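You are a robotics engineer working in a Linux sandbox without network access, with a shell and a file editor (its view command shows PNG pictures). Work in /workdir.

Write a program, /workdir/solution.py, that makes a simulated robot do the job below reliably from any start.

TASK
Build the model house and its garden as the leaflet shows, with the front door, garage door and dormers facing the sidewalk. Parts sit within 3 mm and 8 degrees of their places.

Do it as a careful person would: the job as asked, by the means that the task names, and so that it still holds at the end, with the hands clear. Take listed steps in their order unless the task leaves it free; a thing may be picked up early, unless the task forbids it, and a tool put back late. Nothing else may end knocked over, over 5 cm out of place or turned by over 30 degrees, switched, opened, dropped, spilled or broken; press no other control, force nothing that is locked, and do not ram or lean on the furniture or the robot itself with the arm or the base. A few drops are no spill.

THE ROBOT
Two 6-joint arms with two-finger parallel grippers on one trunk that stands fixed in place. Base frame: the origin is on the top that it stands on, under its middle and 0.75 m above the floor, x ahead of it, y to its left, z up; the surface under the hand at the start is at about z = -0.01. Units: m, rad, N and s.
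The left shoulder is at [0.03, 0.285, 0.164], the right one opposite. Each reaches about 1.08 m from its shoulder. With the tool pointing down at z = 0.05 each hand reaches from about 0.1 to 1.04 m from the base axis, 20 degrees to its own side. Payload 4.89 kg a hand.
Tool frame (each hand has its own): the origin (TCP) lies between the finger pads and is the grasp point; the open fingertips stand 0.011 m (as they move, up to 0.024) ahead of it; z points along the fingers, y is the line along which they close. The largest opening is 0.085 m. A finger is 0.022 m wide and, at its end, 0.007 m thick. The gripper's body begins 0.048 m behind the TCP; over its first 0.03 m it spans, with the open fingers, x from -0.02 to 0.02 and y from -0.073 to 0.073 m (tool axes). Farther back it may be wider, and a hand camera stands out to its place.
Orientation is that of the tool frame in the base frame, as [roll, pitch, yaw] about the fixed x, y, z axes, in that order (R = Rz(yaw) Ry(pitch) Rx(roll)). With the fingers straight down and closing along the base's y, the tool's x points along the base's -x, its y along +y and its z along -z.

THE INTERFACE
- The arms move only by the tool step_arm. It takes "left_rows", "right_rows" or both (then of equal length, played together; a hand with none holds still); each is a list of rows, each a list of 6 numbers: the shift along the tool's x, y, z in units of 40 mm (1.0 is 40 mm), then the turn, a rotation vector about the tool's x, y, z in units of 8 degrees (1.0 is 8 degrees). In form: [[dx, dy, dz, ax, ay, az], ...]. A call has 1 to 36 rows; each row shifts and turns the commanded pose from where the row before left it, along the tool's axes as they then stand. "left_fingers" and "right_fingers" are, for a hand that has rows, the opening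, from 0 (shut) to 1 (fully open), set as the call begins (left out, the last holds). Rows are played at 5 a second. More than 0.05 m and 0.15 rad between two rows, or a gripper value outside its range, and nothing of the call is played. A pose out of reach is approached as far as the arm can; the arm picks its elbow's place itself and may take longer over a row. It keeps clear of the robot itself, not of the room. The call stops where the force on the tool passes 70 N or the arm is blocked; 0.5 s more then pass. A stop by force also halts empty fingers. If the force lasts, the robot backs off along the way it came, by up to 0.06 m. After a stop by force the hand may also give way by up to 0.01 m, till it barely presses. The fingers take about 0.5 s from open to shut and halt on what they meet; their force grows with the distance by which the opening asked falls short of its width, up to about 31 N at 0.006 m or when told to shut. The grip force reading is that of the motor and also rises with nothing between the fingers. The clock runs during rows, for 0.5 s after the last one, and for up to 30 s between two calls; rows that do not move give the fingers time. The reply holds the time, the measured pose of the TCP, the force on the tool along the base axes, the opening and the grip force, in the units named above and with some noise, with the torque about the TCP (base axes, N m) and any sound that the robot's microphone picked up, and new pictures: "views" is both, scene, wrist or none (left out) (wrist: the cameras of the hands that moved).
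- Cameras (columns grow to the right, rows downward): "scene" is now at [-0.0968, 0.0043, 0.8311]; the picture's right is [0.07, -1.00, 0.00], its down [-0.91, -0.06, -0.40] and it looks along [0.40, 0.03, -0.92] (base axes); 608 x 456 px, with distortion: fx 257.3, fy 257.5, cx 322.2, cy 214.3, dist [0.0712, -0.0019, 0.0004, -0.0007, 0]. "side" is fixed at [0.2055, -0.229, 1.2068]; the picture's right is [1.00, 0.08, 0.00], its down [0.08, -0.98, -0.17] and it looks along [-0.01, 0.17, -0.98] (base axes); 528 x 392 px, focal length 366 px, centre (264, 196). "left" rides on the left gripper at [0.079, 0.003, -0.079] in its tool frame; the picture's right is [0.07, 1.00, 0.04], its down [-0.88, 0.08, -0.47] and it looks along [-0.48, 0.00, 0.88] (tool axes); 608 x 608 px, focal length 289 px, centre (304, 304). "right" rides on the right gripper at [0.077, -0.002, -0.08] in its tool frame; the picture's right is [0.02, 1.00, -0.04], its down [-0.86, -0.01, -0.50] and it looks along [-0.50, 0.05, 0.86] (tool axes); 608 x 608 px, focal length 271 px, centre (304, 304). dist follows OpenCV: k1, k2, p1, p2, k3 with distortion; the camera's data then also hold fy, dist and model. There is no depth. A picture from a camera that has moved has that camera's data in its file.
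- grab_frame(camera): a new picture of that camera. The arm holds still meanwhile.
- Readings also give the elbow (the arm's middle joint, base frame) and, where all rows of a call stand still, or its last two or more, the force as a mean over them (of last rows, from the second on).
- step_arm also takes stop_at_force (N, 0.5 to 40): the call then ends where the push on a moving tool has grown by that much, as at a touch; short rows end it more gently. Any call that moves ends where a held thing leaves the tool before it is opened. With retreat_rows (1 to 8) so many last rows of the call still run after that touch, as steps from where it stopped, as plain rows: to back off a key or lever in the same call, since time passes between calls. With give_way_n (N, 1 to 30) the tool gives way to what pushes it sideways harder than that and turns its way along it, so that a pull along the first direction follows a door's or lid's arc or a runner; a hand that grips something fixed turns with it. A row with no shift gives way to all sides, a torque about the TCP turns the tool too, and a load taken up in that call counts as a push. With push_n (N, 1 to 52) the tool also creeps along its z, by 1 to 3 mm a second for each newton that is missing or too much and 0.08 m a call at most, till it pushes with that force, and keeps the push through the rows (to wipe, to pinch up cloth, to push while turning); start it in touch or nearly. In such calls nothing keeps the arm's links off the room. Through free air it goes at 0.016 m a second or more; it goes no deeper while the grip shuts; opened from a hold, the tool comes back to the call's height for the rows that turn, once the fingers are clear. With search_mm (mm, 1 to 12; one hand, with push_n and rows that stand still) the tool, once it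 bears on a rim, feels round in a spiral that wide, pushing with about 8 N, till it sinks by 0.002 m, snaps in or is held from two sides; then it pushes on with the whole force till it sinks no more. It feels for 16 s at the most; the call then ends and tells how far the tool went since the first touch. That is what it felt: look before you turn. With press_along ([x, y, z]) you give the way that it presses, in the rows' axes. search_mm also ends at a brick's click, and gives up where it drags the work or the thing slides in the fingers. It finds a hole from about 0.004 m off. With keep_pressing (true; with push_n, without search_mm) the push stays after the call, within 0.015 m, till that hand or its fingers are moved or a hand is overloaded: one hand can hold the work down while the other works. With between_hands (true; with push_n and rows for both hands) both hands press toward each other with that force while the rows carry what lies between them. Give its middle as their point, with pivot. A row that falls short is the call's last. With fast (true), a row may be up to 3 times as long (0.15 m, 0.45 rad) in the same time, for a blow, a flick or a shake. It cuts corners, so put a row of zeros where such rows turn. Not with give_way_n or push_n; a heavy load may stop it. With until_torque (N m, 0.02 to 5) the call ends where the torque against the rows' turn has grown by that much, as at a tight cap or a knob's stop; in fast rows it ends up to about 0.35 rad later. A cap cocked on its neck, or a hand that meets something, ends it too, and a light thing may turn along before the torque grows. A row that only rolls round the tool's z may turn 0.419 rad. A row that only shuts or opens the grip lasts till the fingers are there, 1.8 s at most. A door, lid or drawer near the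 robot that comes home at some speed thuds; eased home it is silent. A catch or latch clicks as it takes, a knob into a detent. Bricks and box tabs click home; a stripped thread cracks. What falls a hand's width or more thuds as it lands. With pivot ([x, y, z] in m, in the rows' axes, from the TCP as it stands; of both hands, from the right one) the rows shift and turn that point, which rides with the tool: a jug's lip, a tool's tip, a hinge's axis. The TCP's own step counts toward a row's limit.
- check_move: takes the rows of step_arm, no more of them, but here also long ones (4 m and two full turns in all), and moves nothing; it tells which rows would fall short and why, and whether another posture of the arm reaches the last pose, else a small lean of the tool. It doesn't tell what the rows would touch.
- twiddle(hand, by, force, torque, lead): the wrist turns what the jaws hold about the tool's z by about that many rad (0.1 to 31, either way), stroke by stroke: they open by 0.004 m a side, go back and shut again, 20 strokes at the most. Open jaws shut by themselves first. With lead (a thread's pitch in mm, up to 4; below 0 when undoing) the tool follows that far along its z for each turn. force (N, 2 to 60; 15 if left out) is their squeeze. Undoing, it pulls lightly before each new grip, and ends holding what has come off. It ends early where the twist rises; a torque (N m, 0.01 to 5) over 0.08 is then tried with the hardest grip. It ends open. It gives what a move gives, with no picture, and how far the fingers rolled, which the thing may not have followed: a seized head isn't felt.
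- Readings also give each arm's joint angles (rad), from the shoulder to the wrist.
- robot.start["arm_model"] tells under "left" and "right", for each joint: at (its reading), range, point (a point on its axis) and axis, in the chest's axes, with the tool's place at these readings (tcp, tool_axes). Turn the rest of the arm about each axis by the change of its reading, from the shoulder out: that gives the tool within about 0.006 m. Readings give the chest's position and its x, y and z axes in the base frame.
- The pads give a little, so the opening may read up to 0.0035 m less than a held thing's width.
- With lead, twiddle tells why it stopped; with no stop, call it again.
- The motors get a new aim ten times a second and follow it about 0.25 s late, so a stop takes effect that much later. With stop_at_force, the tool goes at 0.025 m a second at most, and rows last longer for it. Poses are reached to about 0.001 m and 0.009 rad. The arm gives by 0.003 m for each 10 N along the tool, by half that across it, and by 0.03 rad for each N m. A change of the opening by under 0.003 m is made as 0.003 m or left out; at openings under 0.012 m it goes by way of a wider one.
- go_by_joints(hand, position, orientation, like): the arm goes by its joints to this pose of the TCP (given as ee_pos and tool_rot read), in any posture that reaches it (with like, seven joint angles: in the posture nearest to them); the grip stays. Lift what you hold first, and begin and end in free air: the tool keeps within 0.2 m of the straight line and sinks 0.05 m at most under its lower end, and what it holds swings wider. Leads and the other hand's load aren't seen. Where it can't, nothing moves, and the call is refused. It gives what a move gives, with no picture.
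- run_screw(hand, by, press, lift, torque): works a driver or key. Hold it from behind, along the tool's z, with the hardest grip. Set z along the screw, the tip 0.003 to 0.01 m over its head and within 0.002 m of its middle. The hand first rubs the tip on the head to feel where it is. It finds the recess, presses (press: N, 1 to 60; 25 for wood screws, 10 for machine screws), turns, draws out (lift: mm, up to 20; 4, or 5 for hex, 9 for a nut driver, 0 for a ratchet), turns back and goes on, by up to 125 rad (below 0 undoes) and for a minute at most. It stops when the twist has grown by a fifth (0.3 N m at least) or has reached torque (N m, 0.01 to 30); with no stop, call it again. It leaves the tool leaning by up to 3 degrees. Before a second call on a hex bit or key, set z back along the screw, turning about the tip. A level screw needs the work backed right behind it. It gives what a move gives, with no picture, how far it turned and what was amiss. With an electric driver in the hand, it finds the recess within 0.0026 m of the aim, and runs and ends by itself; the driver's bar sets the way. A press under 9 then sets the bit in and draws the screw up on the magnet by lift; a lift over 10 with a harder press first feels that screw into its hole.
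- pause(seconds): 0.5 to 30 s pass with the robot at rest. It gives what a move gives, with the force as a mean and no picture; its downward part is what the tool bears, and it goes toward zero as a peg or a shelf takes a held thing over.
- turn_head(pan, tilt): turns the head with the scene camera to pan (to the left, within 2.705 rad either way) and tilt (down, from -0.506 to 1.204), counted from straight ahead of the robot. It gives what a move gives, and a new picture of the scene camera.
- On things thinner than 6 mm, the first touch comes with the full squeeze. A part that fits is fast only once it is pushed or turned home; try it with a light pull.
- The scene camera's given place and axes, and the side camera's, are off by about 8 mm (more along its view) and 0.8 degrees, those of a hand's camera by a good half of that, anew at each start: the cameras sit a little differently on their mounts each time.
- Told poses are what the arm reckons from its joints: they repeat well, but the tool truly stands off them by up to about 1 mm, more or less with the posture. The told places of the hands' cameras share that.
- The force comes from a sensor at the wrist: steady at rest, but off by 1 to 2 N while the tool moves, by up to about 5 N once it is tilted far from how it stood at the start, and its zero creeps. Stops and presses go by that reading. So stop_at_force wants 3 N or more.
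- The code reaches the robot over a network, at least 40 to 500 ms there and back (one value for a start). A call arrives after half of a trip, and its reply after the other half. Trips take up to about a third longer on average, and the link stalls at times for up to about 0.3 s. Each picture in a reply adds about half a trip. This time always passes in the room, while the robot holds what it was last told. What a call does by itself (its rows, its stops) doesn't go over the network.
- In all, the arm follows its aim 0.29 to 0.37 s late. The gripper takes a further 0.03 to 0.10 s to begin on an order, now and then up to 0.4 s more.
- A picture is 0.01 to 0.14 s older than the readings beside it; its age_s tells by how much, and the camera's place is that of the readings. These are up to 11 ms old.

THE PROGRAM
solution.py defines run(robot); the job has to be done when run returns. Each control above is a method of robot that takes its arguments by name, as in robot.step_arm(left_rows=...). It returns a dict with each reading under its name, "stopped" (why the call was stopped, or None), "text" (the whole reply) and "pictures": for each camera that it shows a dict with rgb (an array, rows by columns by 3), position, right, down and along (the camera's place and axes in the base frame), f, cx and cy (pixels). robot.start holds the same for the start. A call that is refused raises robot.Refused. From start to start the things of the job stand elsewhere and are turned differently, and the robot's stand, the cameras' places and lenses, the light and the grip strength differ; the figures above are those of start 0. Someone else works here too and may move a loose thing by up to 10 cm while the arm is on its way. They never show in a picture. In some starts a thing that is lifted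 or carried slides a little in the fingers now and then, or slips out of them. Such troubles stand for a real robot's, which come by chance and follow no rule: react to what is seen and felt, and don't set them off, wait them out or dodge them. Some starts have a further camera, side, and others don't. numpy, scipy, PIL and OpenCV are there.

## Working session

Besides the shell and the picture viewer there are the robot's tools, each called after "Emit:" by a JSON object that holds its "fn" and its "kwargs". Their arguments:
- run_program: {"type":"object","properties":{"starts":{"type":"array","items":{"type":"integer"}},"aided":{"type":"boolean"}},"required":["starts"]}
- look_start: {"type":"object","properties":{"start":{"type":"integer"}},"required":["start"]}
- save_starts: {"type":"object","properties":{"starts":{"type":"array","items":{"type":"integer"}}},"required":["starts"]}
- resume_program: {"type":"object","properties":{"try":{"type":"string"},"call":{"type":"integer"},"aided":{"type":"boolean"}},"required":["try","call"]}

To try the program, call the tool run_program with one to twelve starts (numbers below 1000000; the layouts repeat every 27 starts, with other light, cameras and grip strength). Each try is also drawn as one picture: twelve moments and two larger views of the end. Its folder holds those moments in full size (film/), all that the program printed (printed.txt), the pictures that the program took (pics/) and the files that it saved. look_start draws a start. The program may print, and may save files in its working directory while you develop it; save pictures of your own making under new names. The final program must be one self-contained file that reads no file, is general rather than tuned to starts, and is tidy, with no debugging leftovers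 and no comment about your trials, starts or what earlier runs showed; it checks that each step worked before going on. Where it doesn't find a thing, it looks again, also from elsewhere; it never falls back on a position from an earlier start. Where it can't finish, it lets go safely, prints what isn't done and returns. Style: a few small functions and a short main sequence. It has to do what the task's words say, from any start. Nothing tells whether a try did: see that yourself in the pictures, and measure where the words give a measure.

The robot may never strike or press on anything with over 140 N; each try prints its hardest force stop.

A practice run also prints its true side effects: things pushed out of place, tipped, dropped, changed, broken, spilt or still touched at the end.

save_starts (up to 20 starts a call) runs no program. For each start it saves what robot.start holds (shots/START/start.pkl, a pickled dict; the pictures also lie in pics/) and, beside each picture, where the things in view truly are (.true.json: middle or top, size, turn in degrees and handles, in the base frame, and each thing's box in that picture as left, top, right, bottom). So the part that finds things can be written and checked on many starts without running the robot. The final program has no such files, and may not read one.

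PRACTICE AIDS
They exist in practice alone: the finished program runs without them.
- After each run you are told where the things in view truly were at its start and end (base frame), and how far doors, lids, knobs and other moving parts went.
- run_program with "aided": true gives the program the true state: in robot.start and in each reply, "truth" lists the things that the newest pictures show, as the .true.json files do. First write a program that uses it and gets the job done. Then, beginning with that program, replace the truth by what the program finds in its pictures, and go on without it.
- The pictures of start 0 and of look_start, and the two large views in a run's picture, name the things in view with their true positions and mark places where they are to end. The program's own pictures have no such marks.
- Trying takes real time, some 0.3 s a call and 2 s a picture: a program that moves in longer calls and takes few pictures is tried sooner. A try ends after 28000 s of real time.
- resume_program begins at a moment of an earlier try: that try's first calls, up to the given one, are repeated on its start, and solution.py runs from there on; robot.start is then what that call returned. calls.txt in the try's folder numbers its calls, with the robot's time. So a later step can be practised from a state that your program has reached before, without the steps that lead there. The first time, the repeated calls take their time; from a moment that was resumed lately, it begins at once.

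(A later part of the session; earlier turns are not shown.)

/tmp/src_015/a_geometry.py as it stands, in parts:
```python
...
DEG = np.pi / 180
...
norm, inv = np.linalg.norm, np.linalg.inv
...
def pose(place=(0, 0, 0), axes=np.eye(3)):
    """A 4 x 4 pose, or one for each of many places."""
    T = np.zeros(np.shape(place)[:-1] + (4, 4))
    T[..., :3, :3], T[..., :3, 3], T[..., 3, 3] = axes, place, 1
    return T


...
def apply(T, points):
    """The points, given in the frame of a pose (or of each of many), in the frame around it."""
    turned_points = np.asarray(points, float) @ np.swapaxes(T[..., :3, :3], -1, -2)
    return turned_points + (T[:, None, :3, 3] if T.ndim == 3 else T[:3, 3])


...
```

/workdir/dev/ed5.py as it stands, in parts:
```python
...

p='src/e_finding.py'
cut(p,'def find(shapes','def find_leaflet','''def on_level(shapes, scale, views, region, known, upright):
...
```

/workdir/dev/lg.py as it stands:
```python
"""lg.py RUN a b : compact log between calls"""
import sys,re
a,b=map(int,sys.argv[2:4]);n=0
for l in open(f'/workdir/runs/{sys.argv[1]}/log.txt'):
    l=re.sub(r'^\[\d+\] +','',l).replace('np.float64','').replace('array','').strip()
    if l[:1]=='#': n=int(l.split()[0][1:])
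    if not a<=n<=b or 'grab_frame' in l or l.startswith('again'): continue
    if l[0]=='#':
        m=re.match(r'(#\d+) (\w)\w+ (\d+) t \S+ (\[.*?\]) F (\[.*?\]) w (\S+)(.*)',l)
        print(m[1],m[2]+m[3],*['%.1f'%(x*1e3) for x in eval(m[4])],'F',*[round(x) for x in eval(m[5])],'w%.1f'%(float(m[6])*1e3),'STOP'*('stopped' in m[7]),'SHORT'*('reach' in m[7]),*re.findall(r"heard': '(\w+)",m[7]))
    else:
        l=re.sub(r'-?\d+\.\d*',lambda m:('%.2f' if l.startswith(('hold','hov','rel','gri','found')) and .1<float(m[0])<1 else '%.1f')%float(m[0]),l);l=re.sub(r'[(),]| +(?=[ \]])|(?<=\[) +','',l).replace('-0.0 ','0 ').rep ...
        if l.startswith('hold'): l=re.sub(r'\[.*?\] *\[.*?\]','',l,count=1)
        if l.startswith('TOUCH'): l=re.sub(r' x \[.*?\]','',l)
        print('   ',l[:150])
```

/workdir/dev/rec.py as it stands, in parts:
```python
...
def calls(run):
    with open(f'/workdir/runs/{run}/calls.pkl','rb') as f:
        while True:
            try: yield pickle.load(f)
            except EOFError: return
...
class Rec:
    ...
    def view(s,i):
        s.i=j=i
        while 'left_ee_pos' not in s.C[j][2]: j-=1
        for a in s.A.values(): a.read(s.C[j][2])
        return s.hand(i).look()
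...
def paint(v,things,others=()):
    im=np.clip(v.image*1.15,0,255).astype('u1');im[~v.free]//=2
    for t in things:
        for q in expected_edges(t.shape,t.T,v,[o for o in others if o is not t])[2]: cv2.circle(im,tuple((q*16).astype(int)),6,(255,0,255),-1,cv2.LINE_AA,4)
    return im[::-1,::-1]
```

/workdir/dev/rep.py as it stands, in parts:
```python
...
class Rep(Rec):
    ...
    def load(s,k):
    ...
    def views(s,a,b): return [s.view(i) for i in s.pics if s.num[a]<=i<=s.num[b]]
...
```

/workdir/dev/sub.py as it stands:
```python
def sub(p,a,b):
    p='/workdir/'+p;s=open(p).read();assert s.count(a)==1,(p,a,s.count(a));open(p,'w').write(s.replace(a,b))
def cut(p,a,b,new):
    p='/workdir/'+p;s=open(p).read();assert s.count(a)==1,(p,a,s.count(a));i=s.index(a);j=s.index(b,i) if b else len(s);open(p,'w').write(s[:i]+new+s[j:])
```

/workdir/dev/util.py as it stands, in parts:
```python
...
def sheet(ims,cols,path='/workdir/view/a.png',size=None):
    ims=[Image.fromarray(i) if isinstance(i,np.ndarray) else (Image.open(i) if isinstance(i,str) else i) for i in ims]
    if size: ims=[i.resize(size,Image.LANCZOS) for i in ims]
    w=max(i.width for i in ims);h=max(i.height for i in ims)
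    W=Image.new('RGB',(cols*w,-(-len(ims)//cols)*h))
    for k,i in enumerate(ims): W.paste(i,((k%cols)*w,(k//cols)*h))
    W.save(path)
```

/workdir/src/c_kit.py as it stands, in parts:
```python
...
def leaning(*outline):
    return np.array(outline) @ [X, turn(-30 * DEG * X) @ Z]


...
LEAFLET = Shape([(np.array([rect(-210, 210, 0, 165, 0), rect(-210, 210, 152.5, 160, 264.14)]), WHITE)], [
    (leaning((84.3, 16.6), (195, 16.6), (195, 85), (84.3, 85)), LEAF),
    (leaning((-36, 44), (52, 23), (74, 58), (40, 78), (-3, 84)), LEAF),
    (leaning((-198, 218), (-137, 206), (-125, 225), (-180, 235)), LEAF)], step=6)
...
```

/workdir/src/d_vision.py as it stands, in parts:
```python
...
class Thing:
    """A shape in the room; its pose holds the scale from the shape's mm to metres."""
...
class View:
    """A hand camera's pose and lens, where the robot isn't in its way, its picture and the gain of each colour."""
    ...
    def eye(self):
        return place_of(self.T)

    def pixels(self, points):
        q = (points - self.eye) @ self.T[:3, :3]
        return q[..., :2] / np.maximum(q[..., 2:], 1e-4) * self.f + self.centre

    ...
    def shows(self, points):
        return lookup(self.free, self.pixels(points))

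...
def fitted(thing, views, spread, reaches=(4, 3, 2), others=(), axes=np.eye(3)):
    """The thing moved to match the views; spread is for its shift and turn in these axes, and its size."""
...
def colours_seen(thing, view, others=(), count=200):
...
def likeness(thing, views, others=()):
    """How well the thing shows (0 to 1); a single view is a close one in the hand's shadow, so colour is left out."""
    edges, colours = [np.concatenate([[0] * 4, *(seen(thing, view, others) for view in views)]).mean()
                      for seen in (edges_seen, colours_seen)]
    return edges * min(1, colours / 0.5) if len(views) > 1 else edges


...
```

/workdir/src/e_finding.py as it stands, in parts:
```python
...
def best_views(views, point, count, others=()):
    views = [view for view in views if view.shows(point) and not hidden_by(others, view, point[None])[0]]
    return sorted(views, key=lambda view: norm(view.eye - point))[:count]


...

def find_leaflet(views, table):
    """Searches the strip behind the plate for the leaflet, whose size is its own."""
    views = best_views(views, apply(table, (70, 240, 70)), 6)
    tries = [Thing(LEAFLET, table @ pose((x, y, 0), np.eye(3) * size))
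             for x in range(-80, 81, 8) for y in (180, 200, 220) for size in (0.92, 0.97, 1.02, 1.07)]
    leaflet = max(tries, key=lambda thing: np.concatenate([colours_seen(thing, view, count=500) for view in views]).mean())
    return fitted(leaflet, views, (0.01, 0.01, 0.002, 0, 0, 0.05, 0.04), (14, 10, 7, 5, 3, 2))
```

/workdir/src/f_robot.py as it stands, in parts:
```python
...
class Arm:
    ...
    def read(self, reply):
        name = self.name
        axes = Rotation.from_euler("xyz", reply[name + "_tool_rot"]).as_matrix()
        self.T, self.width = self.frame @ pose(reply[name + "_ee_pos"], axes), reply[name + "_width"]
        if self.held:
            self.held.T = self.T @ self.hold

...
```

Emit:
{"fn": "run_program", "kwargs": {"starts": [166,174,180,154,155,156,157,158,159,160]}}

```text
start 166: the program ran to its end; ended at 1170 s after 440 calls; force stops 0; side effects: none; picture: runs/016_start166/film.png
truly, at the start (base frame, m): brick ground floor middle [0.266, 0.403, 0.022], turned 84.0 degrees; upper floor middle [0.527, 0.362, 0.019], turned 165.0 degrees; main roof middle [0.087, 0.274, 0.018], turned 14.0 degrees; dormer middle [0.223, -0.264, 0.016], turned 130.0 degrees; dormer middle [0.301, -0.186, 0.016], turned 19.0 degrees; chimney middle [0.319, -0.257, 0.018], turned -76.0 degrees; brick garage middle [0.318, -0.32, 0.02], turned -162.0 degrees; garage roof middle [0.056, -0.202, 0.013], turned 103.0 degrees; porch deck middle [0.118, -0.128, 0.006], turned -149.0 degrees; porch roof middle [0.16, -0.282, 0.01], turned -25.0 degrees; porch column middle [0.173, -0.055, 0.02], turned 67.0 degrees; porch column middle [0.593, -0.298, 0.02], turned -33.0 degrees; round model tree middle [0.385, 0.425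, 0.031], turned -140.0 degrees; round model tree middle [0.461, -0.249, 0.031], turned -137.0 degrees; model cypress middle [0.467, -0.33, 0.042], turned -141.0 degrees; model hedge middle [0.581, 0.533, 0.01], turned 121.0 degrees
truly, at the end (base frame, m): brick ground floor middle [0.346, 0.097, 0.04], turned -95.0 degrees; upper floor middle [0.346, 0.097, 0.075], turned 85.0 degrees; main roof middle [0.346, 0.097, 0.106], turned -95.0 degrees; dormer middle [0.329, 0.065, 0.108], turned -95.0 degrees; dormer middle [0.335, 0.131, 0.108], turned -95.0 degrees; chimney middle [0.346, 0.036, 0.124], turned -6.0 degrees; brick garage middle [0.331, -0.006, 0.037], turned -96.0 degrees; garage roof middle [0.331, -0.006, 0.064], turned -96.0 degrees; porch deck middle [0.305, 0.116, 0.02], turned -96.0 degrees; porch roof middle [0.305, 0.117, 0.062], turned 85.0 degrees; porch column middle [0.307, 0.135, 0.037], turned 84.0 degrees; porch column middle [0.303, 0.098, 0.037], turned -5.0 degrees; round model tree middle [0.293, 0.194, 0.037], turned 171.0 degrees; round model tree middle [0.25, -0.049, 0.037], turned -96.0 degrees; model cypress middle [0.382, 0.199, 0.048], turned -41.0 degrees; model hedge middle [0.244, 0.071, 0.023], turned 84.0 degrees

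start 174: the program ran to its end; ended at 1163 s after 433 calls; force stops 0; side effects: none; picture: runs/016_start174/film.png
truly, at the start (base frame, m): brick ground floor middle [0.394, 0.281, 0.016], turned 83.0 degrees; upper floor middle [0.598, 0.302, 0.012], turned 155.0 degrees; main roof middle [0.306, 0.377, 0.011], turned 51.0 degrees; dormer middle [0.296, -0.147, 0.009], turned -49.0 degrees; dormer middle [0.346, -0.283, 0.009], turned -108.0 degrees; chimney middle [0.45, -0.094, 0.012], turned -160.0 degrees; brick garage middle [0.43, 0.423, 0.013], turned -174.0 degrees; garage roof middle [0.038, -0.262, 0.006], turned -3.0 degrees; porch deck middle [0.168, 0.116, 0.0], turned 169.0 degrees; porch roof middle [0.464, 0.528, 0.004], turned 22.0 degrees; porch column middle [0.141, -0.114, 0.013], turned -61.0 degrees; porch column middle [0.262, -0.183, 0.013], turned -131.0 degrees; round model tree middle [0.164, 0.023, 0.024], turned -166.0 degrees; round model tree middle [0.521, -0.322, 0.024], turned -62.0 degrees; model cypress middle [0.293, -0.416, 0.035], turned -75.0 degrees; model hedge middle [0.32, -0.228, 0.004], turned 89.0 degrees
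truly, at the end (base frame, m): brick ground floor middle [0.383, 0.055, 0.033], turned -99.0 degrees; upper floor middle [0.383, 0.055, 0.067], turned 81.0 degrees; main roof middle [0.383, 0.055, 0.096], turned -99.0 degrees; dormer middle [0.374, 0.089, 0.098], turned -99.0 degrees; dormer middle [0.364, 0.025, 0.098], turned 82.0 degrees; chimney middle [0.38, -0.004, 0.113], turned -99.0 degrees; brick garage middle [0.363, -0.043, 0.03], turned -99.0 degrees; garage roof middle [0.363, -0.044, 0.055], turned 80.0 degrees; porch deck middle [0.345, 0.076, 0.013], turned -99.0 degrees; porch roof middle [0.345, 0.075, 0.053], turned -99.0 degrees; porch column middle [0.343, 0.058, 0.03], turned -9.0 degrees; porch column middle [0.348, 0.093, 0.03], turned 171.0 degrees; round model tree middle [0.338, 0.151, 0.03], turned 143.0 degrees; round model tree middle [0.282, -0.08, 0.03], turned -23.0 degrees; model cypress middle [0.424, 0.15, 0.04], turned -136.0 degrees; model hedge middle [0.284, 0.036, 0.016], turned 81.0 degrees

start 180: the program ran to its end; ended at 1360 s after 493 calls; force stops 0; side effects: none; picture: runs/016_start180/film.png
truly, at the start (base frame, m): brick ground floor middle [0.486, 0.372, 0.015], turned 55.0 degrees; upper floor middle [0.0, 0.161, 0.012], turned -177.0 degrees; main roof middle [0.455, 0.081, 0.011], turned -93.0 degrees; dormer middle [0.474, -0.301, 0.009], turned 14.0 degrees; dormer middle [0.243, -0.254, 0.009], turned 113.0 degrees; chimney middle [0.357, -0.229, 0.011], turned 176.0 degrees; brick garage middle [0.518, -0.256, 0.013], turned -80.0 degrees; garage roof middle [0.488, 0.505, 0.006], turned 78.0 degrees; porch deck middle [0.574, -0.382, 0.0], turned 15.0 degrees; porch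 roof middle [0.337, -0.324, 0.003], turned 99.0 degrees; porch column middle [0.271, 0.314, 0.013], turned 139.0 degrees; porch column middle [0.356, -0.153, 0.013], turned -71.0 degrees; round model tree middle [0.516, -0.354, 0.024], turned -66.0 degrees; round model tree middle [0.176, -0.232, 0.024], turned -140.0 degrees; model cypress middle [0.071, -0.139, 0.034], turned 175.0 degrees; model hedge middle [0.192, -0.332, 0.004], turned -19.0 degrees
truly, at the end (base frame, m): brick ground floor middle [0.327, 0.061, 0.032], turned -92.0 degrees; upper floor middle [0.327, 0.061, 0.067], turned 88.0 degrees; main roof middle [0.328, 0.062, 0.096], turned -92.0 degrees; dormer middle [0.313, 0.03, 0.098], turned -90.0 degrees; dormer middle [0.315, 0.095, 0.098], turned -92.0 degrees; chimney middle [0.331, 0.003, 0.113], turned 178.0 degrees; brick garage middle [0.32, -0.04, 0.03], turned 88.0 degrees; garage roof middle [0.319, -0.039, 0.055], turned 88.0 degrees; porch deck middle [0.286, 0.076, 0.013], turned 88.0 degrees; porch roof middle [0.286, 0.076, 0.053], turned -92.0 degrees; porch column middle [0.287, 0.094, 0.03], turned 88.0 degrees; porch column middle [0.286, 0.058, 0.03], turned -91.0 degrees; round model tree middle [0.244, -0.086, 0.03], turned -22.0 degrees; round model tree middle [0.27, 0.151, 0.03], turned -109.0 degrees; model cypress middle [0.356, 0.161, 0.04], turned 131.0 degrees; model hedge middle [0.231, 0.029, 0.016], turned -92.0 degrees

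start 154: the program ran to its end; ended at 1296 s after 514 calls; force stops 0; side effects: none; picture: runs/016_start154/film.png
truly, at the start (base frame, m): brick ground floor middle [0.465, 0.244, 0.013], turned -72.0 degrees; upper floor middle [0.309, 0.222, 0.01], turned -128.0 degrees; main roof middle [0.131, 0.218, 0.009], turned -90.0 degrees; dormer middle [0.352, -0.363, 0.007], turned -88.0 degrees; dormer middle [0.142, -0.33, 0.007], turned 98.0 degrees; chimney middle [0.355, -0.224, 0.009], turned 90.0 degrees; brick garage middle [0.37, 0.419, 0.011], turned -76.0 degrees; garage roof middle [0.529, 0.367, 0.004], turned -9.0 degrees; porch deck middle [0.204, -0.37, -0.002], turned -82.0 degrees; porch roof middle [0.457, -0.111, 0.001], turned -83.0 degrees; porch column middle [0.267, -0.314, 0.011], turned 140.0 degrees; porch column middle [0.266, -0.234, 0.011], turned 0.0 degrees; round model tree middle [0.459, -0.228, 0.022], turned -9.0 degrees; round model tree middle [0.33, -0.295, 0.022], turned 174.0 degrees; model cypress middle [0.511, -0.585, 0.032], turned -175.0 degrees; model hedge middle [0.552, -0.327, 0.002], turned 96.0 degrees
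truly, at the end (base frame, m): brick ground floor middle [0.352, -0.02, 0.03], turned -93.0 degrees; upper floor middle [0.352, -0.021, 0.064], turned 87.0 degrees; main roof middle [0.352, -0.021, 0.093], turned -93.0 degrees; dormer middle [0.34, 0.012, 0.095], turned 87.0 degrees; dormer middle [0.336, -0.052, 0.095], turned -93.0 degrees; chimney middle [0.354, -0.079, 0.111], turned 87.0 degrees; brick garage middle [0.342, -0.12, 0.027], turned -93.0 degrees; garage roof middle [0.342, -0.12, 0.053], turned -93.0 degrees; porch deck middle [0.313, -0.004, 0.011], turned 86.0 degrees; porch roof middle [0.312, -0.004, 0.051], turned -93.0 degrees; porch column middle [0.311, -0.021, 0.027], turned 176.0 degrees; porch column middle [0.314, 0.014, 0.027], turned -4.0 degrees; round model tree middle [0.298, 0.071, 0.027], turned -12.0 degrees; round model tree middle [0.266, -0.164, 0.027], turned -152.0 degrees; model cypress middle [0.383, 0.079, 0.038], turned 92.0 degrees; model hedge middle [0.256, -0.05, 0.014], turned 87.0 degrees

start 155: the program ran to its end; ended at 1219 s after 461 calls; force stops 0; side effects: none; picture: runs/016_start155/film.png
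truly, at the start (base frame, m): brick ground floor middle [0.356, 0.265, 0.018], turned -103.0 degrees; upper floor middle [0.439, 0.264, 0.014], turned -109.0 degrees; main roof middle [0.244, 0.362, 0.013], turned -85.0 degrees; dormer middle [0.195, -0.24, 0.011], turned -94.0 degrees; dormer middle [0.288, -0.207, 0.011], turned -161.0 degrees; chimney middle [0.233, -0.216, 0.013], turned 166.0 degrees; brick garage middle [0.346, 0.487, 0.015], turned 166.0 degrees; garage roof middle [0.586, 0.324, 0.008], turned -65.0 degrees; porch deck middle [0.346, -0.294, 0.001], turned -84.0 degrees; porch roof middle [0.184, -0.364, 0.005], turned 6.0 degrees; porch column middle [0.344, -0.441, 0.015], turned -44.0 degrees; porch column middle [0.485, -0.138, 0.015], turned 10.0 degrees; round model tree middle [0.398, -0.491, 0.027], turned -94.0 degrees; round model tree middle [0.537, -0.324, 0.027], turned -50.0 degrees; model cypress middle [0.59, -0.289, 0.039], turned -7.0 degrees; model hedge middle [0.23, -0.282, 0.005], turned -143.0 degrees
truly, at the end (base frame, m): brick ground floor middle [0.355, 0.017, 0.037], turned -92.0 degrees; upper floor middle [0.355, 0.017, 0.074], turned 88.0 degrees; main roof middle [0.355, 0.017, 0.106], turned -92.0 degrees; dormer middle [0.338, -0.017, 0.108], turned -93.0 degrees; dormer middle [0.341, 0.053, 0.108], turned -93.0 degrees; chimney middle [0.358, -0.047, 0.126], turned 177.0 degrees; brick garage middle [0.346, -0.093, 0.034], turned -92.0 degrees; garage roof middle [0.347, -0.093, 0.062], turned -92.0 degrees; porch deck middle [0.311, 0.035, 0.016], turned 88.0 degrees; porch roof middle [0.311, 0.034, 0.06], turned -92.0 degrees; porch column middle [0.311, 0.015, 0.034], turned -2.0 degrees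; porch column middle [0.312, 0.055, 0.034], turned -2.0 degrees; round model tree middle [0.263, -0.143, 0.034], turned -39.0 degrees; round model tree middle [0.295, 0.116, 0.034], turned -27.0 degrees; model cypress middle [0.388, 0.127, 0.045], turned -90.0 degrees; model hedge middle [0.25, -0.017, 0.019], turned -92.0 degrees
Setback: a part is no longer where it was

start 156: the program ran to its end; ended at 1238 s after 436 calls; force stops 0; side effects: none; picture: runs/016_start156/film.png
truly, at the start (base frame, m): brick ground floor middle [0.421, 0.348, 0.019], turned 108.0 degrees; upper floor middle [0.27, 0.362, 0.015], turned -19.0 degrees; main roof middle [0.099, 0.101, 0.014], turned -67.0 degrees; dormer middle [0.242, -0.163, 0.012], turned -53.0 degrees; dormer middle [0.211, -0.238, 0.012], turned -134.0 degrees; chimney middle [0.169, -0.071, 0.015], turned -145.0 degrees; brick garage middle [0.525, 0.466, 0.016], turned 150.0 degrees; garage roof middle [0.272, 0.451, 0.009], turned 17.0 degrees; porch deck middle [0.303, -0.311, 0.003], turned -69.0 degrees; porch roof middle [0.138, -0.14, 0.007], turned 47.0 degrees; porch column middle [0.34, -0.213, 0.016], turned 144.0 degrees; porch column middle [0.384, -0.136, 0.016], turned -135.0 degrees; round model tree middle [0.356, -0.279, 0.027], turned -57.0 degrees; round model tree middle [0.439, 0.143, 0.027], turned -154.0 degrees; model cypress middle [0.623, -0.331, 0.037], turned 46.0 degrees; model hedge middle [0.416, -0.207, 0.007], turned -131.0 degrees
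truly, at the end (base frame, m): brick ground floor middle [0.345, 0.089, 0.035], turned -81.0 degrees; upper floor middle [0.345, 0.089, 0.069], turned 99.0 degrees; main roof middle [0.344, 0.089, 0.098], turned -81.0 degrees; dormer middle [0.326, 0.118, 0.1], turned 99.0 degrees; dormer middle [0.336, 0.056, 0.1], turned -80.0 degrees; chimney middle [0.359, 0.033, 0.115], turned -171.0 degrees; brick garage middle [0.356, -0.01, 0.033], turned -81.0 degrees; garage roof middle [0.356, -0.01, 0.058], turned -81.0 degrees; porch deck middle [0.303, 0.096, 0.016], turned -81.0 degrees; porch roof middle [0.303, 0.097, 0.056], turned 99.0 degrees; porch column middle [0.306, 0.079, 0.033], turned 99.0 degrees; porch column middle [0.301, 0.114, 0.033], turned -172.0 degrees; round model tree middle [0.292, -0.069, 0.033], turned -23.0 degrees; round model tree middle [0.274, 0.165, 0.033], turned -162.0 degrees; model cypress middle [0.354, 0.191, 0.043], turned -30.0 degrees; model hedge middle [0.258, 0.039, 0.019], turned -81.0 degrees

start 157: the program ran to its end; ended at 4754 s after 1597 calls; force stops 0; side effects: none; picture: runs/016_start157/film.png
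truly, at the start (base frame, m): brick ground floor middle [0.395, 0.17, 0.015], turned 167.0 degrees; upper floor middle [0.257, 0.21, 0.011], turned -102.0 degrees; main roof middle [0.11, 0.286, 0.01], turned -126.0 degrees; dormer middle [0.332, -0.266, 0.009], turned -121.0 degrees; dormer middle [0.373, -0.253, 0.009], turned -75.0 degrees; chimney middle [0.343, -0.39, 0.011], turned -42.0 degrees; brick garage middle [0.243, 0.36, 0.012], turned -56.0 degrees; garage roof middle [0.458, 0.37, 0.006], turned -80.0 degrees; porch deck middle [0.178, -0.429, 0.0], turned -169.0 degrees; porch roof middle [0.091, -0.198, 0.003], turned 53.0 degrees; porch column middle [0.183, -0.182, 0.012], turned -146.0 degrees; porch column middle [0.375, -0.295, 0.012], turned 0.0 degrees; round model tree middle [0.559, -0.402, 0.024], turned -19.0 degrees; round model tree middle [0.283, -0.56, 0.024], turned 87.0 degrees; model cypress middle [0.301, -0.348, 0.034], turned 123.0 degrees; model hedge middle [0.594, -0.317, 0.003], turned -30.0 degrees
truly, at the end (base frame, m): brick ground floor middle [-0.014, 0.19, 0.015], turned 90.0 degrees; upper floor middle [0.417, -0.029, 0.02], turned -83.0 degrees; main roof middle [0.433, 0.309, 0.067], turned -130.0 degrees; dormer middle [0.332, -0.266, 0.009], turned -121.0 degrees; dormer middle [0.373, -0.253, 0.009], turned -75.0 degrees; chimney middle [0.343, -0.39, 0.011], turned -42.0 degrees; brick garage middle [0.338, -0.124, 0.029], turned -84.0 degrees; garage roof middle [0.338, -0.124, 0.054], turned -85.0 degrees; porch deck middle [0.289, -0.015, 0.015], turned 97.0 degrees; porch roof middle [0.325, -0.015, 0.019], turned 97.0 degrees; porch column middle [0.284, 0.002, 0.031], turned -83.0 degrees;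 porch column middle [0.289, -0.034, 0.031], turned 7.0 degrees; round model tree middle [0.559, -0.402, 0.024], turned -19.0 degrees; round model tree middle [0.283, -0.56, 0.024], turned 87.0 degrees; model cypress middle [0.301, -0.348, 0.034], turned 123.0 degrees; model hedge middle [0.594, -0.317, 0.003], turned -30.0 degrees
Setback: a part slipped out of the fingers
Setback: the upper floor wasn't found
Setback: the upper floor wasn't found
Setback: stopped in row 19 (right hand): the force on the tool changed by as much as was asked; the commanded pose now lies on the row's line, as far along as the tool got
Setback: the porch deck wasn't found
Setback: the porch deck wasn't found
Setback: the porch deck wasn't found
Setback: the porch deck wasn't found
Setback: the porch deck wasn't found
Setback: the porch deck wasn't found
Setback: the porch deck wasn't found
Setback: the porch deck wasn't found
Not in place: porch deck, ground floor, left column, right column, porch roof, upper floor, main roof, chimney, left dormer, right dormer, hedge, fence, cypress, left round tree, right round tree

start 158: the program ran to its end; ended at 1249 s after 479 calls; force stops 0; side effects: none; picture: runs/016_start158/film.png
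truly, at the start (base frame, m): brick ground floor middle [0.143, 0.16, 0.017], turned 49.0 degrees; upper floor middle [0.322, 0.315, 0.013], turned -64.0 degrees; main roof middle [0.589, 0.309, 0.012], turned -29.0 degrees; dormer middle [0.55, -0.256, 0.01], turned 20.0 degrees; dormer middle [0.231, -0.247, 0.01], turned 147.0 degrees; chimney middle [0.335, -0.291, 0.012], turned 138.0 degrees; brick garage middle [0.549, 0.513, 0.014], turned 131.0 degrees; garage roof middle [0.371, 0.5, 0.007], turned 165.0 degrees; porch deck middle [0.144, -0.317, 0.0], turned -39.0 degrees; porch roof middle [0.554, -0.316, 0.004], turned -13.0 degrees; porch column middle [0.303, -0.202, 0.014], turned 27.0 degrees; porch column middle [0.334, -0.241, 0.014], turned -119.0 degrees; round model tree middle [0.242, -0.19, 0.027], turned 99.0 degrees; round model tree middle [0.276, -0.435, 0.027], turned 79.0 degrees; model cypress middle [0.369, -0.414, 0.038], turned -82.0 degrees; model hedge middle [0.171, -0.157, 0.004], turned -160.0 degrees
truly, at the end (base frame, m): brick ground floor middle [0.387, 0.051, 0.036], turned -96.0 degrees; upper floor middle [0.387, 0.051, 0.074], turned -96.0 degrees; main roof middle [0.387, 0.051, 0.106], turned -96.0 degrees; dormer middle [0.368, 0.017, 0.108], turned -95.0 degrees; dormer middle [0.376, 0.088, 0.108], turned 84.0 degrees; chimney middle [0.386, -0.014, 0.126], turned 174.0 degrees; brick garage middle [0.371, -0.06, 0.033], turned -95.0 degrees; garage roof middle [0.371, -0.06, 0.061], turned 85.0 degrees; porch deck middle [0.343, 0.071, 0.015], turned 84.0 degrees; porch roof middle [0.344, 0.07, 0.059], turned 84.0 degrees; porch column middle [0.345, 0.091, 0.033], turned -6.0 degrees; porch column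 middle [0.341, 0.051, 0.033], turned -96.0 degrees; round model tree middle [0.331, 0.155, 0.033], turned 80.0 degrees; round model tree middle [0.284, -0.106, 0.033], turned 102.0 degrees; model cypress middle [0.427, 0.16, 0.044], turned 49.0 degrees; model hedge middle [0.278, 0.023, 0.018], turned 85.0 degrees
Setback: a part is no longer where it was

start 159: the program ran to its end; ended at 1114 s after 372 calls; force stops 6, the hardest at 92 N; side effects: tree rack was pushed out of place; picture: runs/016_start159/film.png
truly, at the start (base frame, m): brick ground floor middle [0.193, 0.207, 0.018], turned -87.0 degrees; upper floor middle [0.402, 0.319, 0.014], turned 126.0 degrees; main roof middle [0.616, 0.439, 0.013], turned 165.0 degrees; dormer middle [0.404, -0.495, 0.011], turned 15.0 degrees; dormer middle [0.536, -0.387, 0.011], turned 50.0 degrees; chimney middle [0.524, -0.266, 0.013], turned 18.0 degrees; brick garage middle [0.436, 0.177, 0.015], turned -141.0 degrees; garage roof middle [0.22, 0.462, 0.008], turned -58.0 degrees; porch deck middle [0.226, -0.252, 0.002], turned 169.0 degrees; porch roof middle [0.207, -0.348, 0.006], turned 130.0 degrees; porch column middle [0.278, -0.222, 0.015], turned -69.0 degrees; porch column middle [0.351, -0.341, 0.015], turned 127.0 degrees; round model tree middle [0.459, -0.382, 0.026], turned 79.0 degrees; round model tree middle [0.683, -0.252, 0.026], turned 0.0 degrees; model cypress middle [0.493, -0.481, 0.036], turned -125.0 degrees; model hedge middle [0.356, -0.444, 0.006], turned 93.0 degrees
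truly, at the end (base frame, m): brick ground floor middle [0.177, 0.206, 0.018], turned -102.0 degrees; upper floor middle [0.368, 0.371, 0.014], turned 103.0 degrees; main roof middle [0.616, 0.439, 0.013], turned 165.0 degrees; dormer middle [0.425, -0.582, 0.011], turned -19.0 degrees; dormer middle [0.537, -0.386, 0.011], turned 50.0 degrees; chimney middle [0.524, -0.266, 0.013], turned 18.0 degrees; brick garage middle [-0.058, -0.14, 0.015], turned -121.0 degrees; garage roof middle [0.22, 0.462, 0.008], turned -58.0 degrees; porch deck middle [0.175, -0.44, 0.002], turned 144.0 degrees; porch roof middle [0.115, -0.494, 0.006], turned 50.0 degrees; porch column middle [0.296, -0.336, 0.001], turned -41.0 degrees; porch column middle [0.327, -0.372, 0.001], turned 129.0 degrees; round model tree middle [0.71, -0.365, 0.013], turned 179.0 degrees; round model tree middle [0.683, -0.252, 0.026], turned 0.0 degrees; model cypress middle [0.493, -0.481, 0.036], turned -125.0 degrees; model hedge middle [0.356, -0.444, 0.006], turned 93.0 degrees
Setback: the arm fell short
Setback: stopped in row 4 (left hand): the force on the tool passed its limit at 91 N (the readings are from after the stop); the commanded pose is now the measured one
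Setback: stopped in row 30 (right hand): the force on the tool passed its limit at 92 N (the readings are from after the stop); the commanded pose is now the measured one
Setback: stopped in row 5 (right hand): the force on the tool passed its limit at 70 N (the readings are from after the stop); the commanded pose is now the measured one
Setback: the arm fell short
Setback: stopped in row 4 (right hand): the force on the tool passed its limit at 81 N (the readings are from after the stop); the commanded pose is now the measured one
Setback: stopped in row 7 (left hand): the force on the tool passed its limit at 84 N (the readings are from after the stop); the commanded pose is now the measured one
Setback: stopped in row 6 (left hand): the force on the tool passed its limit at 85 N (the readings are from after the stop); the commanded pose is now the measured one
Not in place: porch deck, ground floor, garage, garage roof, left column, right column, porch roof, upper floor, main roof, chimney, left dormer, right dormer, hedge, fence, cypress, left round tree, right round tree

start 160: the program ran to its end; ended at 1391 s after 475 calls; force stops 0; side effects: none; picture: runs/016_start160/film.png
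truly, at the start (base frame, m): brick ground floor middle [0.534, 0.313, 0.024], turned 9.0 degrees; upper floor middle [0.263, 0.238, 0.02], turned -72.0 degrees; main roof middle [0.155, 0.277, 0.019], turned 80.0 degrees; dormer middle [0.399, -0.257, 0.017], turned -64.0 degrees; dormer middle [0.351, -0.296, 0.017], turned 176.0 degrees; chimney middle [0.285, -0.271, 0.019], turned -82.0 degrees; brick garage middle [0.281, 0.382, 0.021], turned 123.0 degrees; garage roof middle [0.458, 0.447, 0.014], turned -35.0 degrees; porch deck middle [0.399, -0.459, 0.007], turned -136.0 degrees; porch roof middle [0.406, -0.565, 0.01], turned 102.0 degrees; porch column middle [0.617, -0.371, 0.021], turned -77.0 degrees; porch column middle [0.278, -0.363, 0.021], turned -108.0 degrees; round model tree middle [0.529, -0.531, 0.034], turned -79.0 degrees; round model tree middle [0.596, -0.281, 0.034], turned 64.0 degrees; model cypress middle [0.503, -0.109, 0.046], turned 66.0 degrees; model hedge middle [0.703, -0.305, 0.011], turned -37.0 degrees
truly, at the end (base frame, m): brick ground floor middle [0.366, -0.011, 0.044], turned -83.0 degrees; upper floor middle [0.365, -0.011, 0.082], turned -83.0 degrees; main roof middle [0.365, -0.011, 0.115], turned -83.0 degrees; dormer middle [0.346, 0.023, 0.117], turned -82.0 degrees; dormer middle [0.354, -0.049, 0.117], turned 98.0 degrees; chimney middle [0.379, -0.076, 0.135], turned -83.0 degrees; brick garage middle [0.374, -0.124, 0.04], turned -83.0 degrees; garage roof middle [0.374, -0.124, 0.069], turned -83.0 degrees; porch deck middle [0.318, -0.001, 0.022], turned -83.0 degrees; porch roof middle [0.318, -0.001, 0.067], turned -83.0 degrees; porch column middle [0.32, -0.021, 0.04], turned -83.0 degrees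; porch column middle [0.315, 0.019, 0.04], turned 7.0 degrees; round model tree middle [0.298, -0.189, 0.04], turned -30.0 degrees; round model tree middle [0.286, 0.08, 0.04], turned 77.0 degrees; model cypress middle [0.381, 0.107, 0.052], turned 160.0 degrees; model hedge middle [0.264, -0.063, 0.025], turned 97.0 degrees
```

```bash
cd /workdir; cp -r src /tmp/src_016; python3 dev/sm.py 016 | cut -c1-700; grep -h MEM runs/016*/log.txt | tr '\n' ' '; cd dev; python3 lg.py 016_start159 0 40 | cut -c1-120
```

```text
016_start154 <closer COLUMN 0.73> <closer GARAGE_ROOF 0.71> |pdec s(2,4d) 2.6 3.4 2.9 -0.6 |ldor 23.7 7.4 7.9 3.8 |rdor <#344 SHIFT DORMER 0 0 0.006 left 1.78902889630997> <#369 STRUCK DORMER> <found DORMER 0.68 up1.> |hed 3.0 3.5 4.8 3.6 3.6 4.2 0.2 |cyp 11.9 0.4 |rrtre
016_start155 |pdec 2.5 -0.1 |proo hov0.25 <#214 !a part is no longer where it was> <#232 STRUCK PORCH_ROOF> <found PORCH_ROOF 0.60 up1.> |chi 16.3 17.2 0.4 |rdor 6.9 3.9 |fen 4.2 0.2 |rrtre
016_start156 |mroo 4.0 -0.1 |rrtre
016_start157 |pdec <#103 SHIFT DECK 0 0 0 left 1.4058457198692853> s(-1,5d) <#130 STRUCK DECK> <found DECK 0.77 up1.> |lcol 7.7 0.5 |mroo s(-2,3d) 12.7 12.8 12.7 <#297 !a part slipped out of the fingers> aga:UPPER0.25 <#313 STRUCK UPPER_FLOOR> aga:GROUN0.36 aga:GROUN0.36 <closer MAIN_ROOF 0.49> aga:GROUN0.36 <closer MAIN_ROOF 0.40> |uflo <#423 !the upper floor wasn't found> aga:GROUN0.37 <closer MAIN_ROOF 0.27> aga:GROUN0.37 <closer MAIN_ROOF 0.53> <found MAIN_ROOF 0.53 up-0.99> aga:GROUN0.37 |uflo <#557 !the upper floor wasn't found> <closer UPPER_FLOOR 0.08> aga:GROUN0.36 <#668 STRUCK GROUND_FLOOR> <found UPPER_FLOOR 0.62 up1.> <found GROUND_FLOOR 0.73 up0.997> |gflo <#668 SHIFT MAIN_ROOF 
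016_start158 <closer DORMER 0.76> |pdec s(1,4d) |chi 4.7 0.2 |rdor hov0.07 <#341 !a part is no longer where it was> <#351 STRUCK DORMER> <found DORMER 0.80 up1.> |rrtre
016_start159 <#113 !the arm fell short> <#124 !stopped in row 4 (left hand): the fo> <#153 !stopped in row 30 (right hand): the > <#154 !stopped in row 5 (right hand): the f> <#155 !the arm fell short> <#156 !stopped in row 4 (right hand): the f> <closer GARAGE 0.86> <closer COLUMN 0.11> <closer COLUMN 0.09> <closer COLUMN 0.64> <closer COLUMN 0.12> <closer COLUMN 0.46> <closer PORCH_ROOF 0.36> <closer COLUMN 0.55> <found COLUMN 0.55 up0.> <#364 !stopped in row 7 (left hand): the fo> <#369 !stopped in row 6 (left hand): the fo>
016_start160 <closer COLUMN 0.71> <closer PORCH_ROOF 0.66> |rcol 8.6 8.4 8.4 8.8 8.5 9.8 9.8 0.6 |lrtre 10.4 -0.1 |rrtre
016_start166 |fen 4.0 -0.2 |rrtre
016_start174 |rrtre
016_start180 <closer DORMER 0.67> |mroo <#267 SHIFT MAIN_ROOF 0 0 0.012 left 2.13271049322> <#287 STRUCK MAIN_ROOF> <found MAIN_ROOF 0.89 up1.> |ldor 25.7 3.4 |hed 2.0 2.3 2.2 2.9 2.4 2.4 2.9 -0.9 |rrtre
[145] MEM 458 [124] MEM 489 [123] MEM 475 [1518] MEM 655 [142] MEM 483 [203] MEM 494 [145] MEM 539 [123] MEM 468 [123] MEM 488 [157] MEM 441 #1 l8 308.8 56.9 354.2 F 0 0 0 w85.2  
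#2 r7 447.5 -627.6 354.5 F 0 0 0 w85.2  
#3 r24 -307.9 -727.2 353.6 F 0 0 0 w85.2  
#4 l10 243.9 9.9 333.0 F 0 0 0 w85.2  
    plate guess 0.7
#6 l18 311.6 -2.6 191.1 F 0 0 0 w85.2  
#8 l14 279.1 -107.2 180.2 F 0 0 0 w85.2  
#10 l10 227.6 0.5 240.9 F 0 0 0 w85.2  
#12 l9 367.6 41.5 167.8 F -1 0 0 w85.2  
#14 l9 325.1 -154.0 168.2 F 0 1 0 w85.2  
#16 l12 340.5 51.4 179.5 F -1 1 0 w85.2  
#18 l13 349.0 -28.0 209.3 F 0 1 0 w85.2  
    plate left 7 0.9 92.3
#20 l36 56.2 913.9 350.6 F 0 1 0 w85.2  
#21 l13 -305.0 730.5 355.2 F 0 1 0 w85.2  
#22 r36 420.0 -144.1 323.6 F 0 0 0 w85.2  
#23 r11 323.7 -55.8 181.0 F -1 0 1 w85.2  
#25 r13 296.7 -68.7 174.5 F 0 -1 1 w85.2  
#27 r11 229.9 -42.0 235.0 F 1 0 0 w85.2  
#29 r10 358.7 83.2 163.4 F -1 0 0 w85.2  
#31 r8 338.9 -77.3 162.5 F -1 0 0 w85.2  
#33 r14 338.5 -15.6 175.1 F 0 0 0 w85.2  
#35 r12 355.3 -37.4 203.2 F -1 0 0 w85.2  
    plate right 7 0.9 92.2
    arms differ [-0.5 0.7 -0.1]
#37 r11 497.9 218.9 205.8 F 0 0 0 w85.2  
#39 r7 583.9 293.0 204.6 F 0 0 0 w85.2  
```

```bash
cd /workdir/dev; python3 lg.py 016_start159 106 126 | cut -c1-120; python3 lg.py 016_start159 149 157 | cut -c1-120; cat > q20.py <<'EOF'
from rep import *
r=Rep('016_start159',180)
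for n in (111,112,113,114,115,123,124,152,153):
    c=r.C[r.num[n]]
    if c[0]=='step_arm':
        h='left' if 'left_rows' in c[1] else 'right'
        print(n,h,c[2][h+'_joint angles'],c[2][h+'_tool_rot'],[l[:420] for l in c[2]['text'].split('\n') if not l.startswith(('time','left_','right_','chest','head'))])
EOF
python3 q20.py
```

```text
#106 r26 565.9 -522.8 177.7 F 1 0 1 w85.2  
#108 r35 120.2 -185.1 176.6 F 0 -1 1 w85.2  
#110 r36 96.8 -836.3 350.9 F -1 0 0 w85.2  
#111 r13 -310.0 -727.1 355.2 F 0 0 0 w85.2  
#112 l36 685.5 345.4 342.4 F -1 1 0 w85.2  
#113 l12 666.7 209.8 210.6 F -8 2 66 w85.5  
    SETBACK the arm fell short
#114 l12 634.7 244.6 205.1 F 18 -4 56 w85.2  
#116 l10 396.2 319.3 206.5 F 21 9 48 w85.2  
#118 l7 329.0 239.4 206.3 F 17 16 49 w85.2  
#120 l8 265.5 163.2 206.2 F 11 23 56 w85.2  
#122 l7 207.8 85.9 206.3 F 16 23 58 w85.2  
#124 l13 207.3 45.0 206.4 F -1 4 5 w85.2 STOP 
    SETBACK stopped in row 4 left hand: the force on the tool passed its limit at 91 N the readings are from after the s
#125 l5 206.8 86.2 209.9 F 0 0 0 w85.2  
#149 r10 326.4 -398.1 205.3 F -1 0 0 w85.2  
#151 r9 537.4 -453.4 202.9 F 0 1 0 w85.2  
#153 r36 323.9 -123.3 240.7 F 0 1 2 w85.2 STOP 
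    SETBACK stopped in row 30 right hand: the force on the tool passed its limit at 92 N the readings are from after the
#154 r9 354.4 -189.5 245.3 F -1 0 3 w85.5 STOP 
    SETBACK stopped in row 5 right hand: the force on the tool passed its limit at 70 N the readings are from after the 
#155 r9 338.9 -378.7 220.9 F 48 39 29 w87.6  
    SETBACK the arm fell short
#156 r7 334.7 -370.6 221.4 F -1 0 0 w85.2 STOP 
    SETBACK stopped in row 4 right hand: the force on the tool passed its limit at 81 N the readings are from after the 
#157 r8 340.9 -423.6 206.7 F -1 0 0 w85.2  
111 right [-2.733, -0.07, 0.0, 1.618, 1.546, 1.567, -0.284] [3.138, 0.0, 0.693] ["right joints allow a turn about the tool's z of: [3.316, -2.618]"]
112 left [-0.335, 0.122, 0.0, 1.614, 1.887, 0.944, -1.234] [-3.08, 0.641, 2.213] ["left joints allow a turn about the tool's z of: [1.745, -4.189]"]
113 left [-0.117, 0.25, 0.0, 1.84, 2.267, 0.925, -1.309] [3.115, 0.665, 1.879] ["left joints allow a turn about the tool's z of: [1.745, -4.363]"]
114 left [0.117, 0.281, 0.0, 1.623, 1.918, 1.681, -1.634] [3.134, -0.112, 1.393] ["left joints allow a turn about the tool's z of: [1.396, -4.712]"]
124 left [0.929, -0.147, 0.0, 2.056, 1.831, 1.684, -0.923] [3.136, -0.138, 1.284] ["left joints allow a turn about the tool's z of: [2.094, -3.84]", 'stops so far: 1, the hardest at 91 N', 'stopped in row 4 (left hand): the force on the tool passed its limit at 91 N (the readings are from after the stop); the commanded pose is now the measured one']
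153 right [0.485, -0.258, 0.0, 2.066, 1.806, 1.548, -0.229] [3.119, 0.003, -2.428] ["right joints allow a turn about the tool's z of: [3.316, -2.618]", 'stops so far: 2, the hardest at 92 N', 'stopped in row 30 (right hand): the force on the tool passed its limit at 92 N (the readings are from after the stop); the commanded pose is now the measured one']
```

```bash
cd /workdir/dev; cat > q21.py <<'EOF'
from rep import *
from util import sheet
r=Rep('016_start159',130);r.load(0);sc=r.scene;L=sc.fixed[-1];print(inv(sc.fixed[-2].T)@L.T)
V=r.views(6,36);B=best_views(V,apply(sc.fixed[-2].T,(70,240,70)),6)
ims=[cv2.resize(paint(v,[L]),(400,400),interpolation=cv2.INTER_AREA) for v in B[:4]+[r.view(r.num[5]),r.view(r.num[115])]]
print(likeness(L,B));sheet(ims,3)
EOF
python3 q21.py
```

```text
[[  1.048   0.042   0.     62.209]
 [ -0.042   1.048   0.    179.261]
 [  0.      0.      1.049  -1.949]
 [  0.      0.      0.      1.   ]]
0.22035176801644377
```

View /workdir/view/a.png

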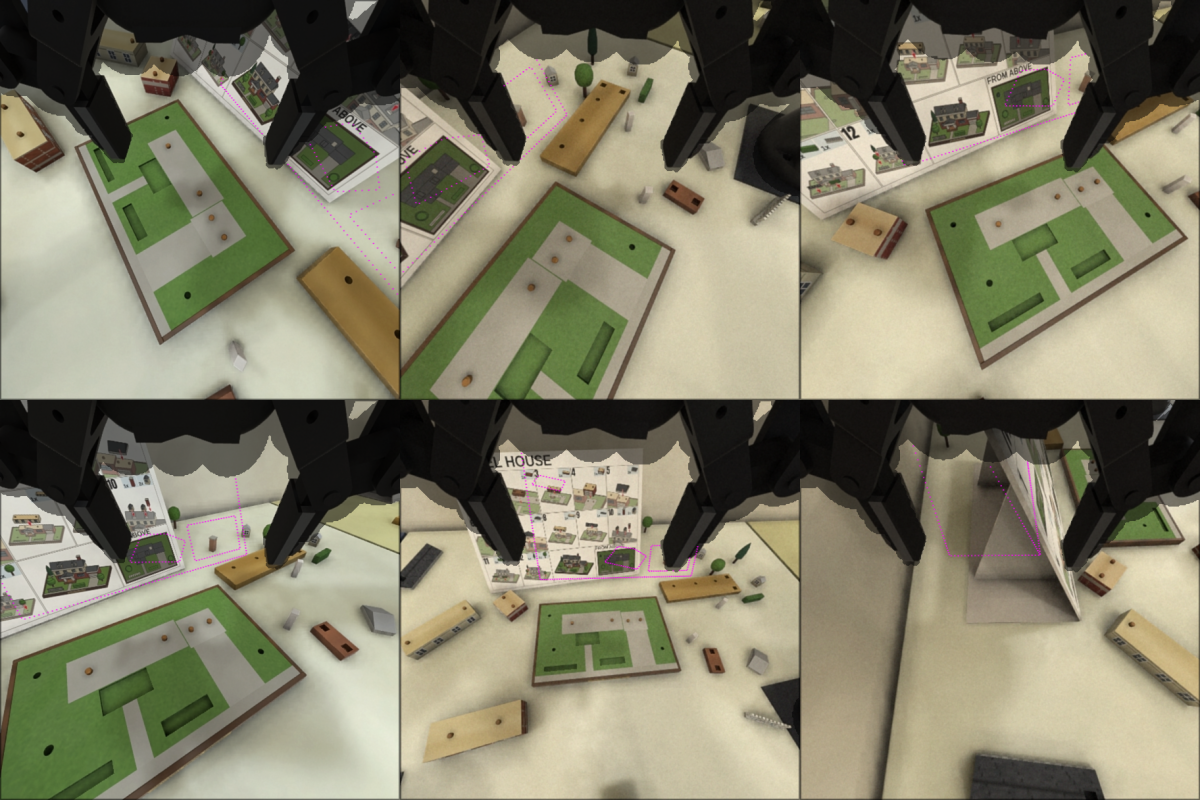

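```bash
cd /workdir/dev; cat > leaf.py <<'EOF'
"""cache of plate views for leaflet tests"""
from rep import *
D={}
for f in sorted(glob.glob('../runs/01[2456]_*/calls.pkl')):
    run=f.split('/')[2]
    r=Rep(run,260)
    if not r.states: continue
    r.load(0);sc=r.scene
    import re
    n=[l for l in open(f'../runs/{run}/log.txt').read().split('arms differ')[0].split('\n') if '#' in l][-1];n=int(re.search(r'#(\d+)',n)[1])
    V=r.views(5,n);D[run]=(sc.fixed[-2].T,sc.fixed[-1].T,sc.scale,[vars(v) for v in V])
    T=inv(sc.fixed[-2].T)@sc.fixed[-1].T;B=best_views(V[1:],apply(sc.fixed[-2].T,(70,240,70)),6)
    print(run[:3],r.layout,'%.0f %.0f s%.2f a%.1f l%.2f;'%(T[0,3],T[1,3],T[2,2],T[1,0]/DEG,likeness(sc.fixed[-1],B)),end=' ',flush=True)
pickle.dump(D,open('/tmp/leaf.pkl','wb'))
EOF
python3 leaf.py
```

```text
012 2 -8 200 s0.93 a-2.3 l0.52; 012 3 9 207 s0.97 a0.3 l0.62; 012 4 -16 191 s1.02 a-0.3 l0.46; 012 6 65 221 s0.92 a3.7 l0.52; 012 7 -6 196 s1.04 a1.9 l0.51; 012 8 39 209 s0.92 a0.8 l0.61; 014 2 -8 200 s0.92 a-2.8 l0.52; 014 4 -20 192 s1.05 a-1.2 l0.60; 014 9 3 206 s1.00 a1.2 l0.60; 014 10 12 206 s1.03 a-1.9 l0.57; 014 11 -9 221 s0.91 a0.5 l0.55; 014 12 56 201 s0.93 a2.5 l0.51; 014 13 -15 201 s1.05 a-1.9 l0.60; 014 14 5 201 s1.04 a-1.3 l0.55; 015 0 35 211 s0.91 a-1.3 l0.52; 015 4 -20 191 s1.05 a-1.3 l0.55; 015 5 -19 202 s1.02 a-3.4 l0.54; 015 9 3 207 s1.00 a0.6 l0.61; 015 15 -36 214 s0.94 a1.2 l0.55; 015 17 32 190 s1.02 a-0.8 l0.54; 015 18 2 198 s0.98 a1.4 l0.50; 016 19 13 195 s1.01 a-3.2 l0.61; 016 20 3 204 s1.02 a-1.4 l0.55; 016 21 42 194 s1.04 a0.2 l0.64; 016 22 17 201 s0.97 a-4.3 l0.54; 016 23 16 204 s0.99 a-0.0 l0.62; 016 24 62 179 s1.05 a-2.4 l0.22; 016 25 -1 209 s1.01 a-1.1 l0.56; 016 4 -20 195 s1.05 a-2.2 l0.56; 016 12 61 204 s0.91 a2.6 l0.54; 016 18 2 198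 s0.98 a1.3 l0.51; 
```

```bash
cd /workdir/dev; cat > e1.py <<'EOF'
from sub import *
cut('src/e_finding.py','def find_leaflet',None,'''def find_leaflet(views, table):
    """Searches the strip behind the plate for the leaflet, whose size is its own and whose pictures look alike."""
    def colours(thing):
        return np.concatenate([[0], *(colours_seen(thing, view, count=500) for view in views)]).mean()

    def refined(thing):
        return fitted(thing, views, (0.01, 0.01, 0.002, 0, 0, 0.05, 0.04), (14, 10, 7, 5, 3, 2))

    stretches = [[Thing(LEAFLET, table @ pose((x + step, y, 0), np.eye(3) * size))
                  for step, y, size in product((-10, 0, 10), (180, 200, 220), (0.92, 0.97, 1.02, 1.07))]
                 for x in range(-120, 121, 30)]
    return refined(max((refined(max(tries, key=colours)) for tries in stretches), key=lambda thing: thing.score))
''')
EOF
python3 e1.py; cat > q22.py <<'EOF'
from rep import *
D=pickle.load(open('/tmp/leaf.pkl','rb'));t=time.time()
for run in sorted(D,key=lambda r:int(r.split('start')[1])%27):
    table,old,scale,V=D[run];V=[View(**v) for v in V[1:]]
    L=find_leaflet(V,table);T=inv(table)@L.T
    print(int(run.split('start')[1])%27,'%.0f %.0f s%.2f a%.1f l%.2f;'%(T[0,3],T[1,3],T[2,2],T[1,0]/DEG,L.score),end=' ',flush=True)
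print((time.time()-t)/len(D))
EOF
python3 q22.py
```

```text
0 36 210 s0.91 a-0.4 l0.73; 2 -8 199 s0.93 a-2.5 l0.52; 2 -7 199 s0.93 a-1.5 l0.75; 3 9 207 s0.98 a0.4 l0.62; 4 -18 194 s1.04 a-1.7 l0.50; 4 -42 194 s0.98 a-0.7 l0.56; 4 -49 193 s1.01 a-0.8 l0.53; 4 -19 194 s1.05 a-0.7 l0.73; 5 -51 201 s1.02 a-2.0 l0.53; 6 65 220 s0.94 a4.1 l0.62; 7 -6 197 s1.06 a2.7 l0.74; 8 39 209 s0.92 a1.0 l0.60; 9 3 206 s1.00 a1.3 l0.58; 9 4 205 s0.99 a2.1 l0.70; 10 12 206 s1.03 a-1.4 l0.56; 11 -9 220 s0.92 a1.6 l0.77; 12 63 205 s0.91 a3.4 l0.59; 12 62 204 s0.91 a3.3 l0.58; 13 -50 197 s1.04 a-0.2 l0.58; 14 2 201 s1.06 a-0.1 l0.73; 15 -34 212 s0.94 a2.3 l0.69; 17 35 191 s1.02 a0.5 l0.68; 18 -55 205 s1.08 a-0.5 l0.52; 18 -51 205 s1.06 a-0.4 l0.52; 19 13 198 s1.00 a-3.8 l0.56; 20 4 203 s1.03 a0.0 l0.73; 21 43 193 s1.04 a0.5 l0.64; 22 19 199 s0.96 a-2.7 l0.69; 23 -10 203 s0.96 a-0.1 l0.56; 24 -72 171 s0.94 a3.1 l0.45; 25 -43 204 s1.04 a0.4 l0.57; 3.7122265138933734
```

```bash
cd /workdir/dev; cat > q23.py <<'EOF'
from rep import *
from util import sheet
D=pickle.load(open('/tmp/leaf.pkl','rb'));ims=[]
for run in ('016_start166','016_start180','015_start140','016_start159'):
    table,old,scale,V=D[run];V=[View(**v) for v in V]
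    L=find_leaflet(V[1:],table)
    # rectified median picture on the fitted plane
    x,s=np.meshgrid(np.arange(-300,300,1.),np.arange(340,-30,-1.));P=apply(L.T,leaning(*np.c_[x.ravel(),s.ravel()])).reshape(*x.shape,3)
    S=[np.where(v.shows(P)[...,None],v.colours(v.pixels(P)),np.nan) for v in V]
    im=np.clip(np.nan_to_num(np.nanmean(S,0))*1.15,0,255).astype('u1').copy()
    cv2.rectangle(im,(90,340),(510,35),(255,0,255),1);cv2.rectangle(im,(384,323),(495,255),(255,0,255),1);ims.append(im)
sheet(ims,2)
EOF
python3 q23.py 2>/dev/null
```

```text
(no output)
```

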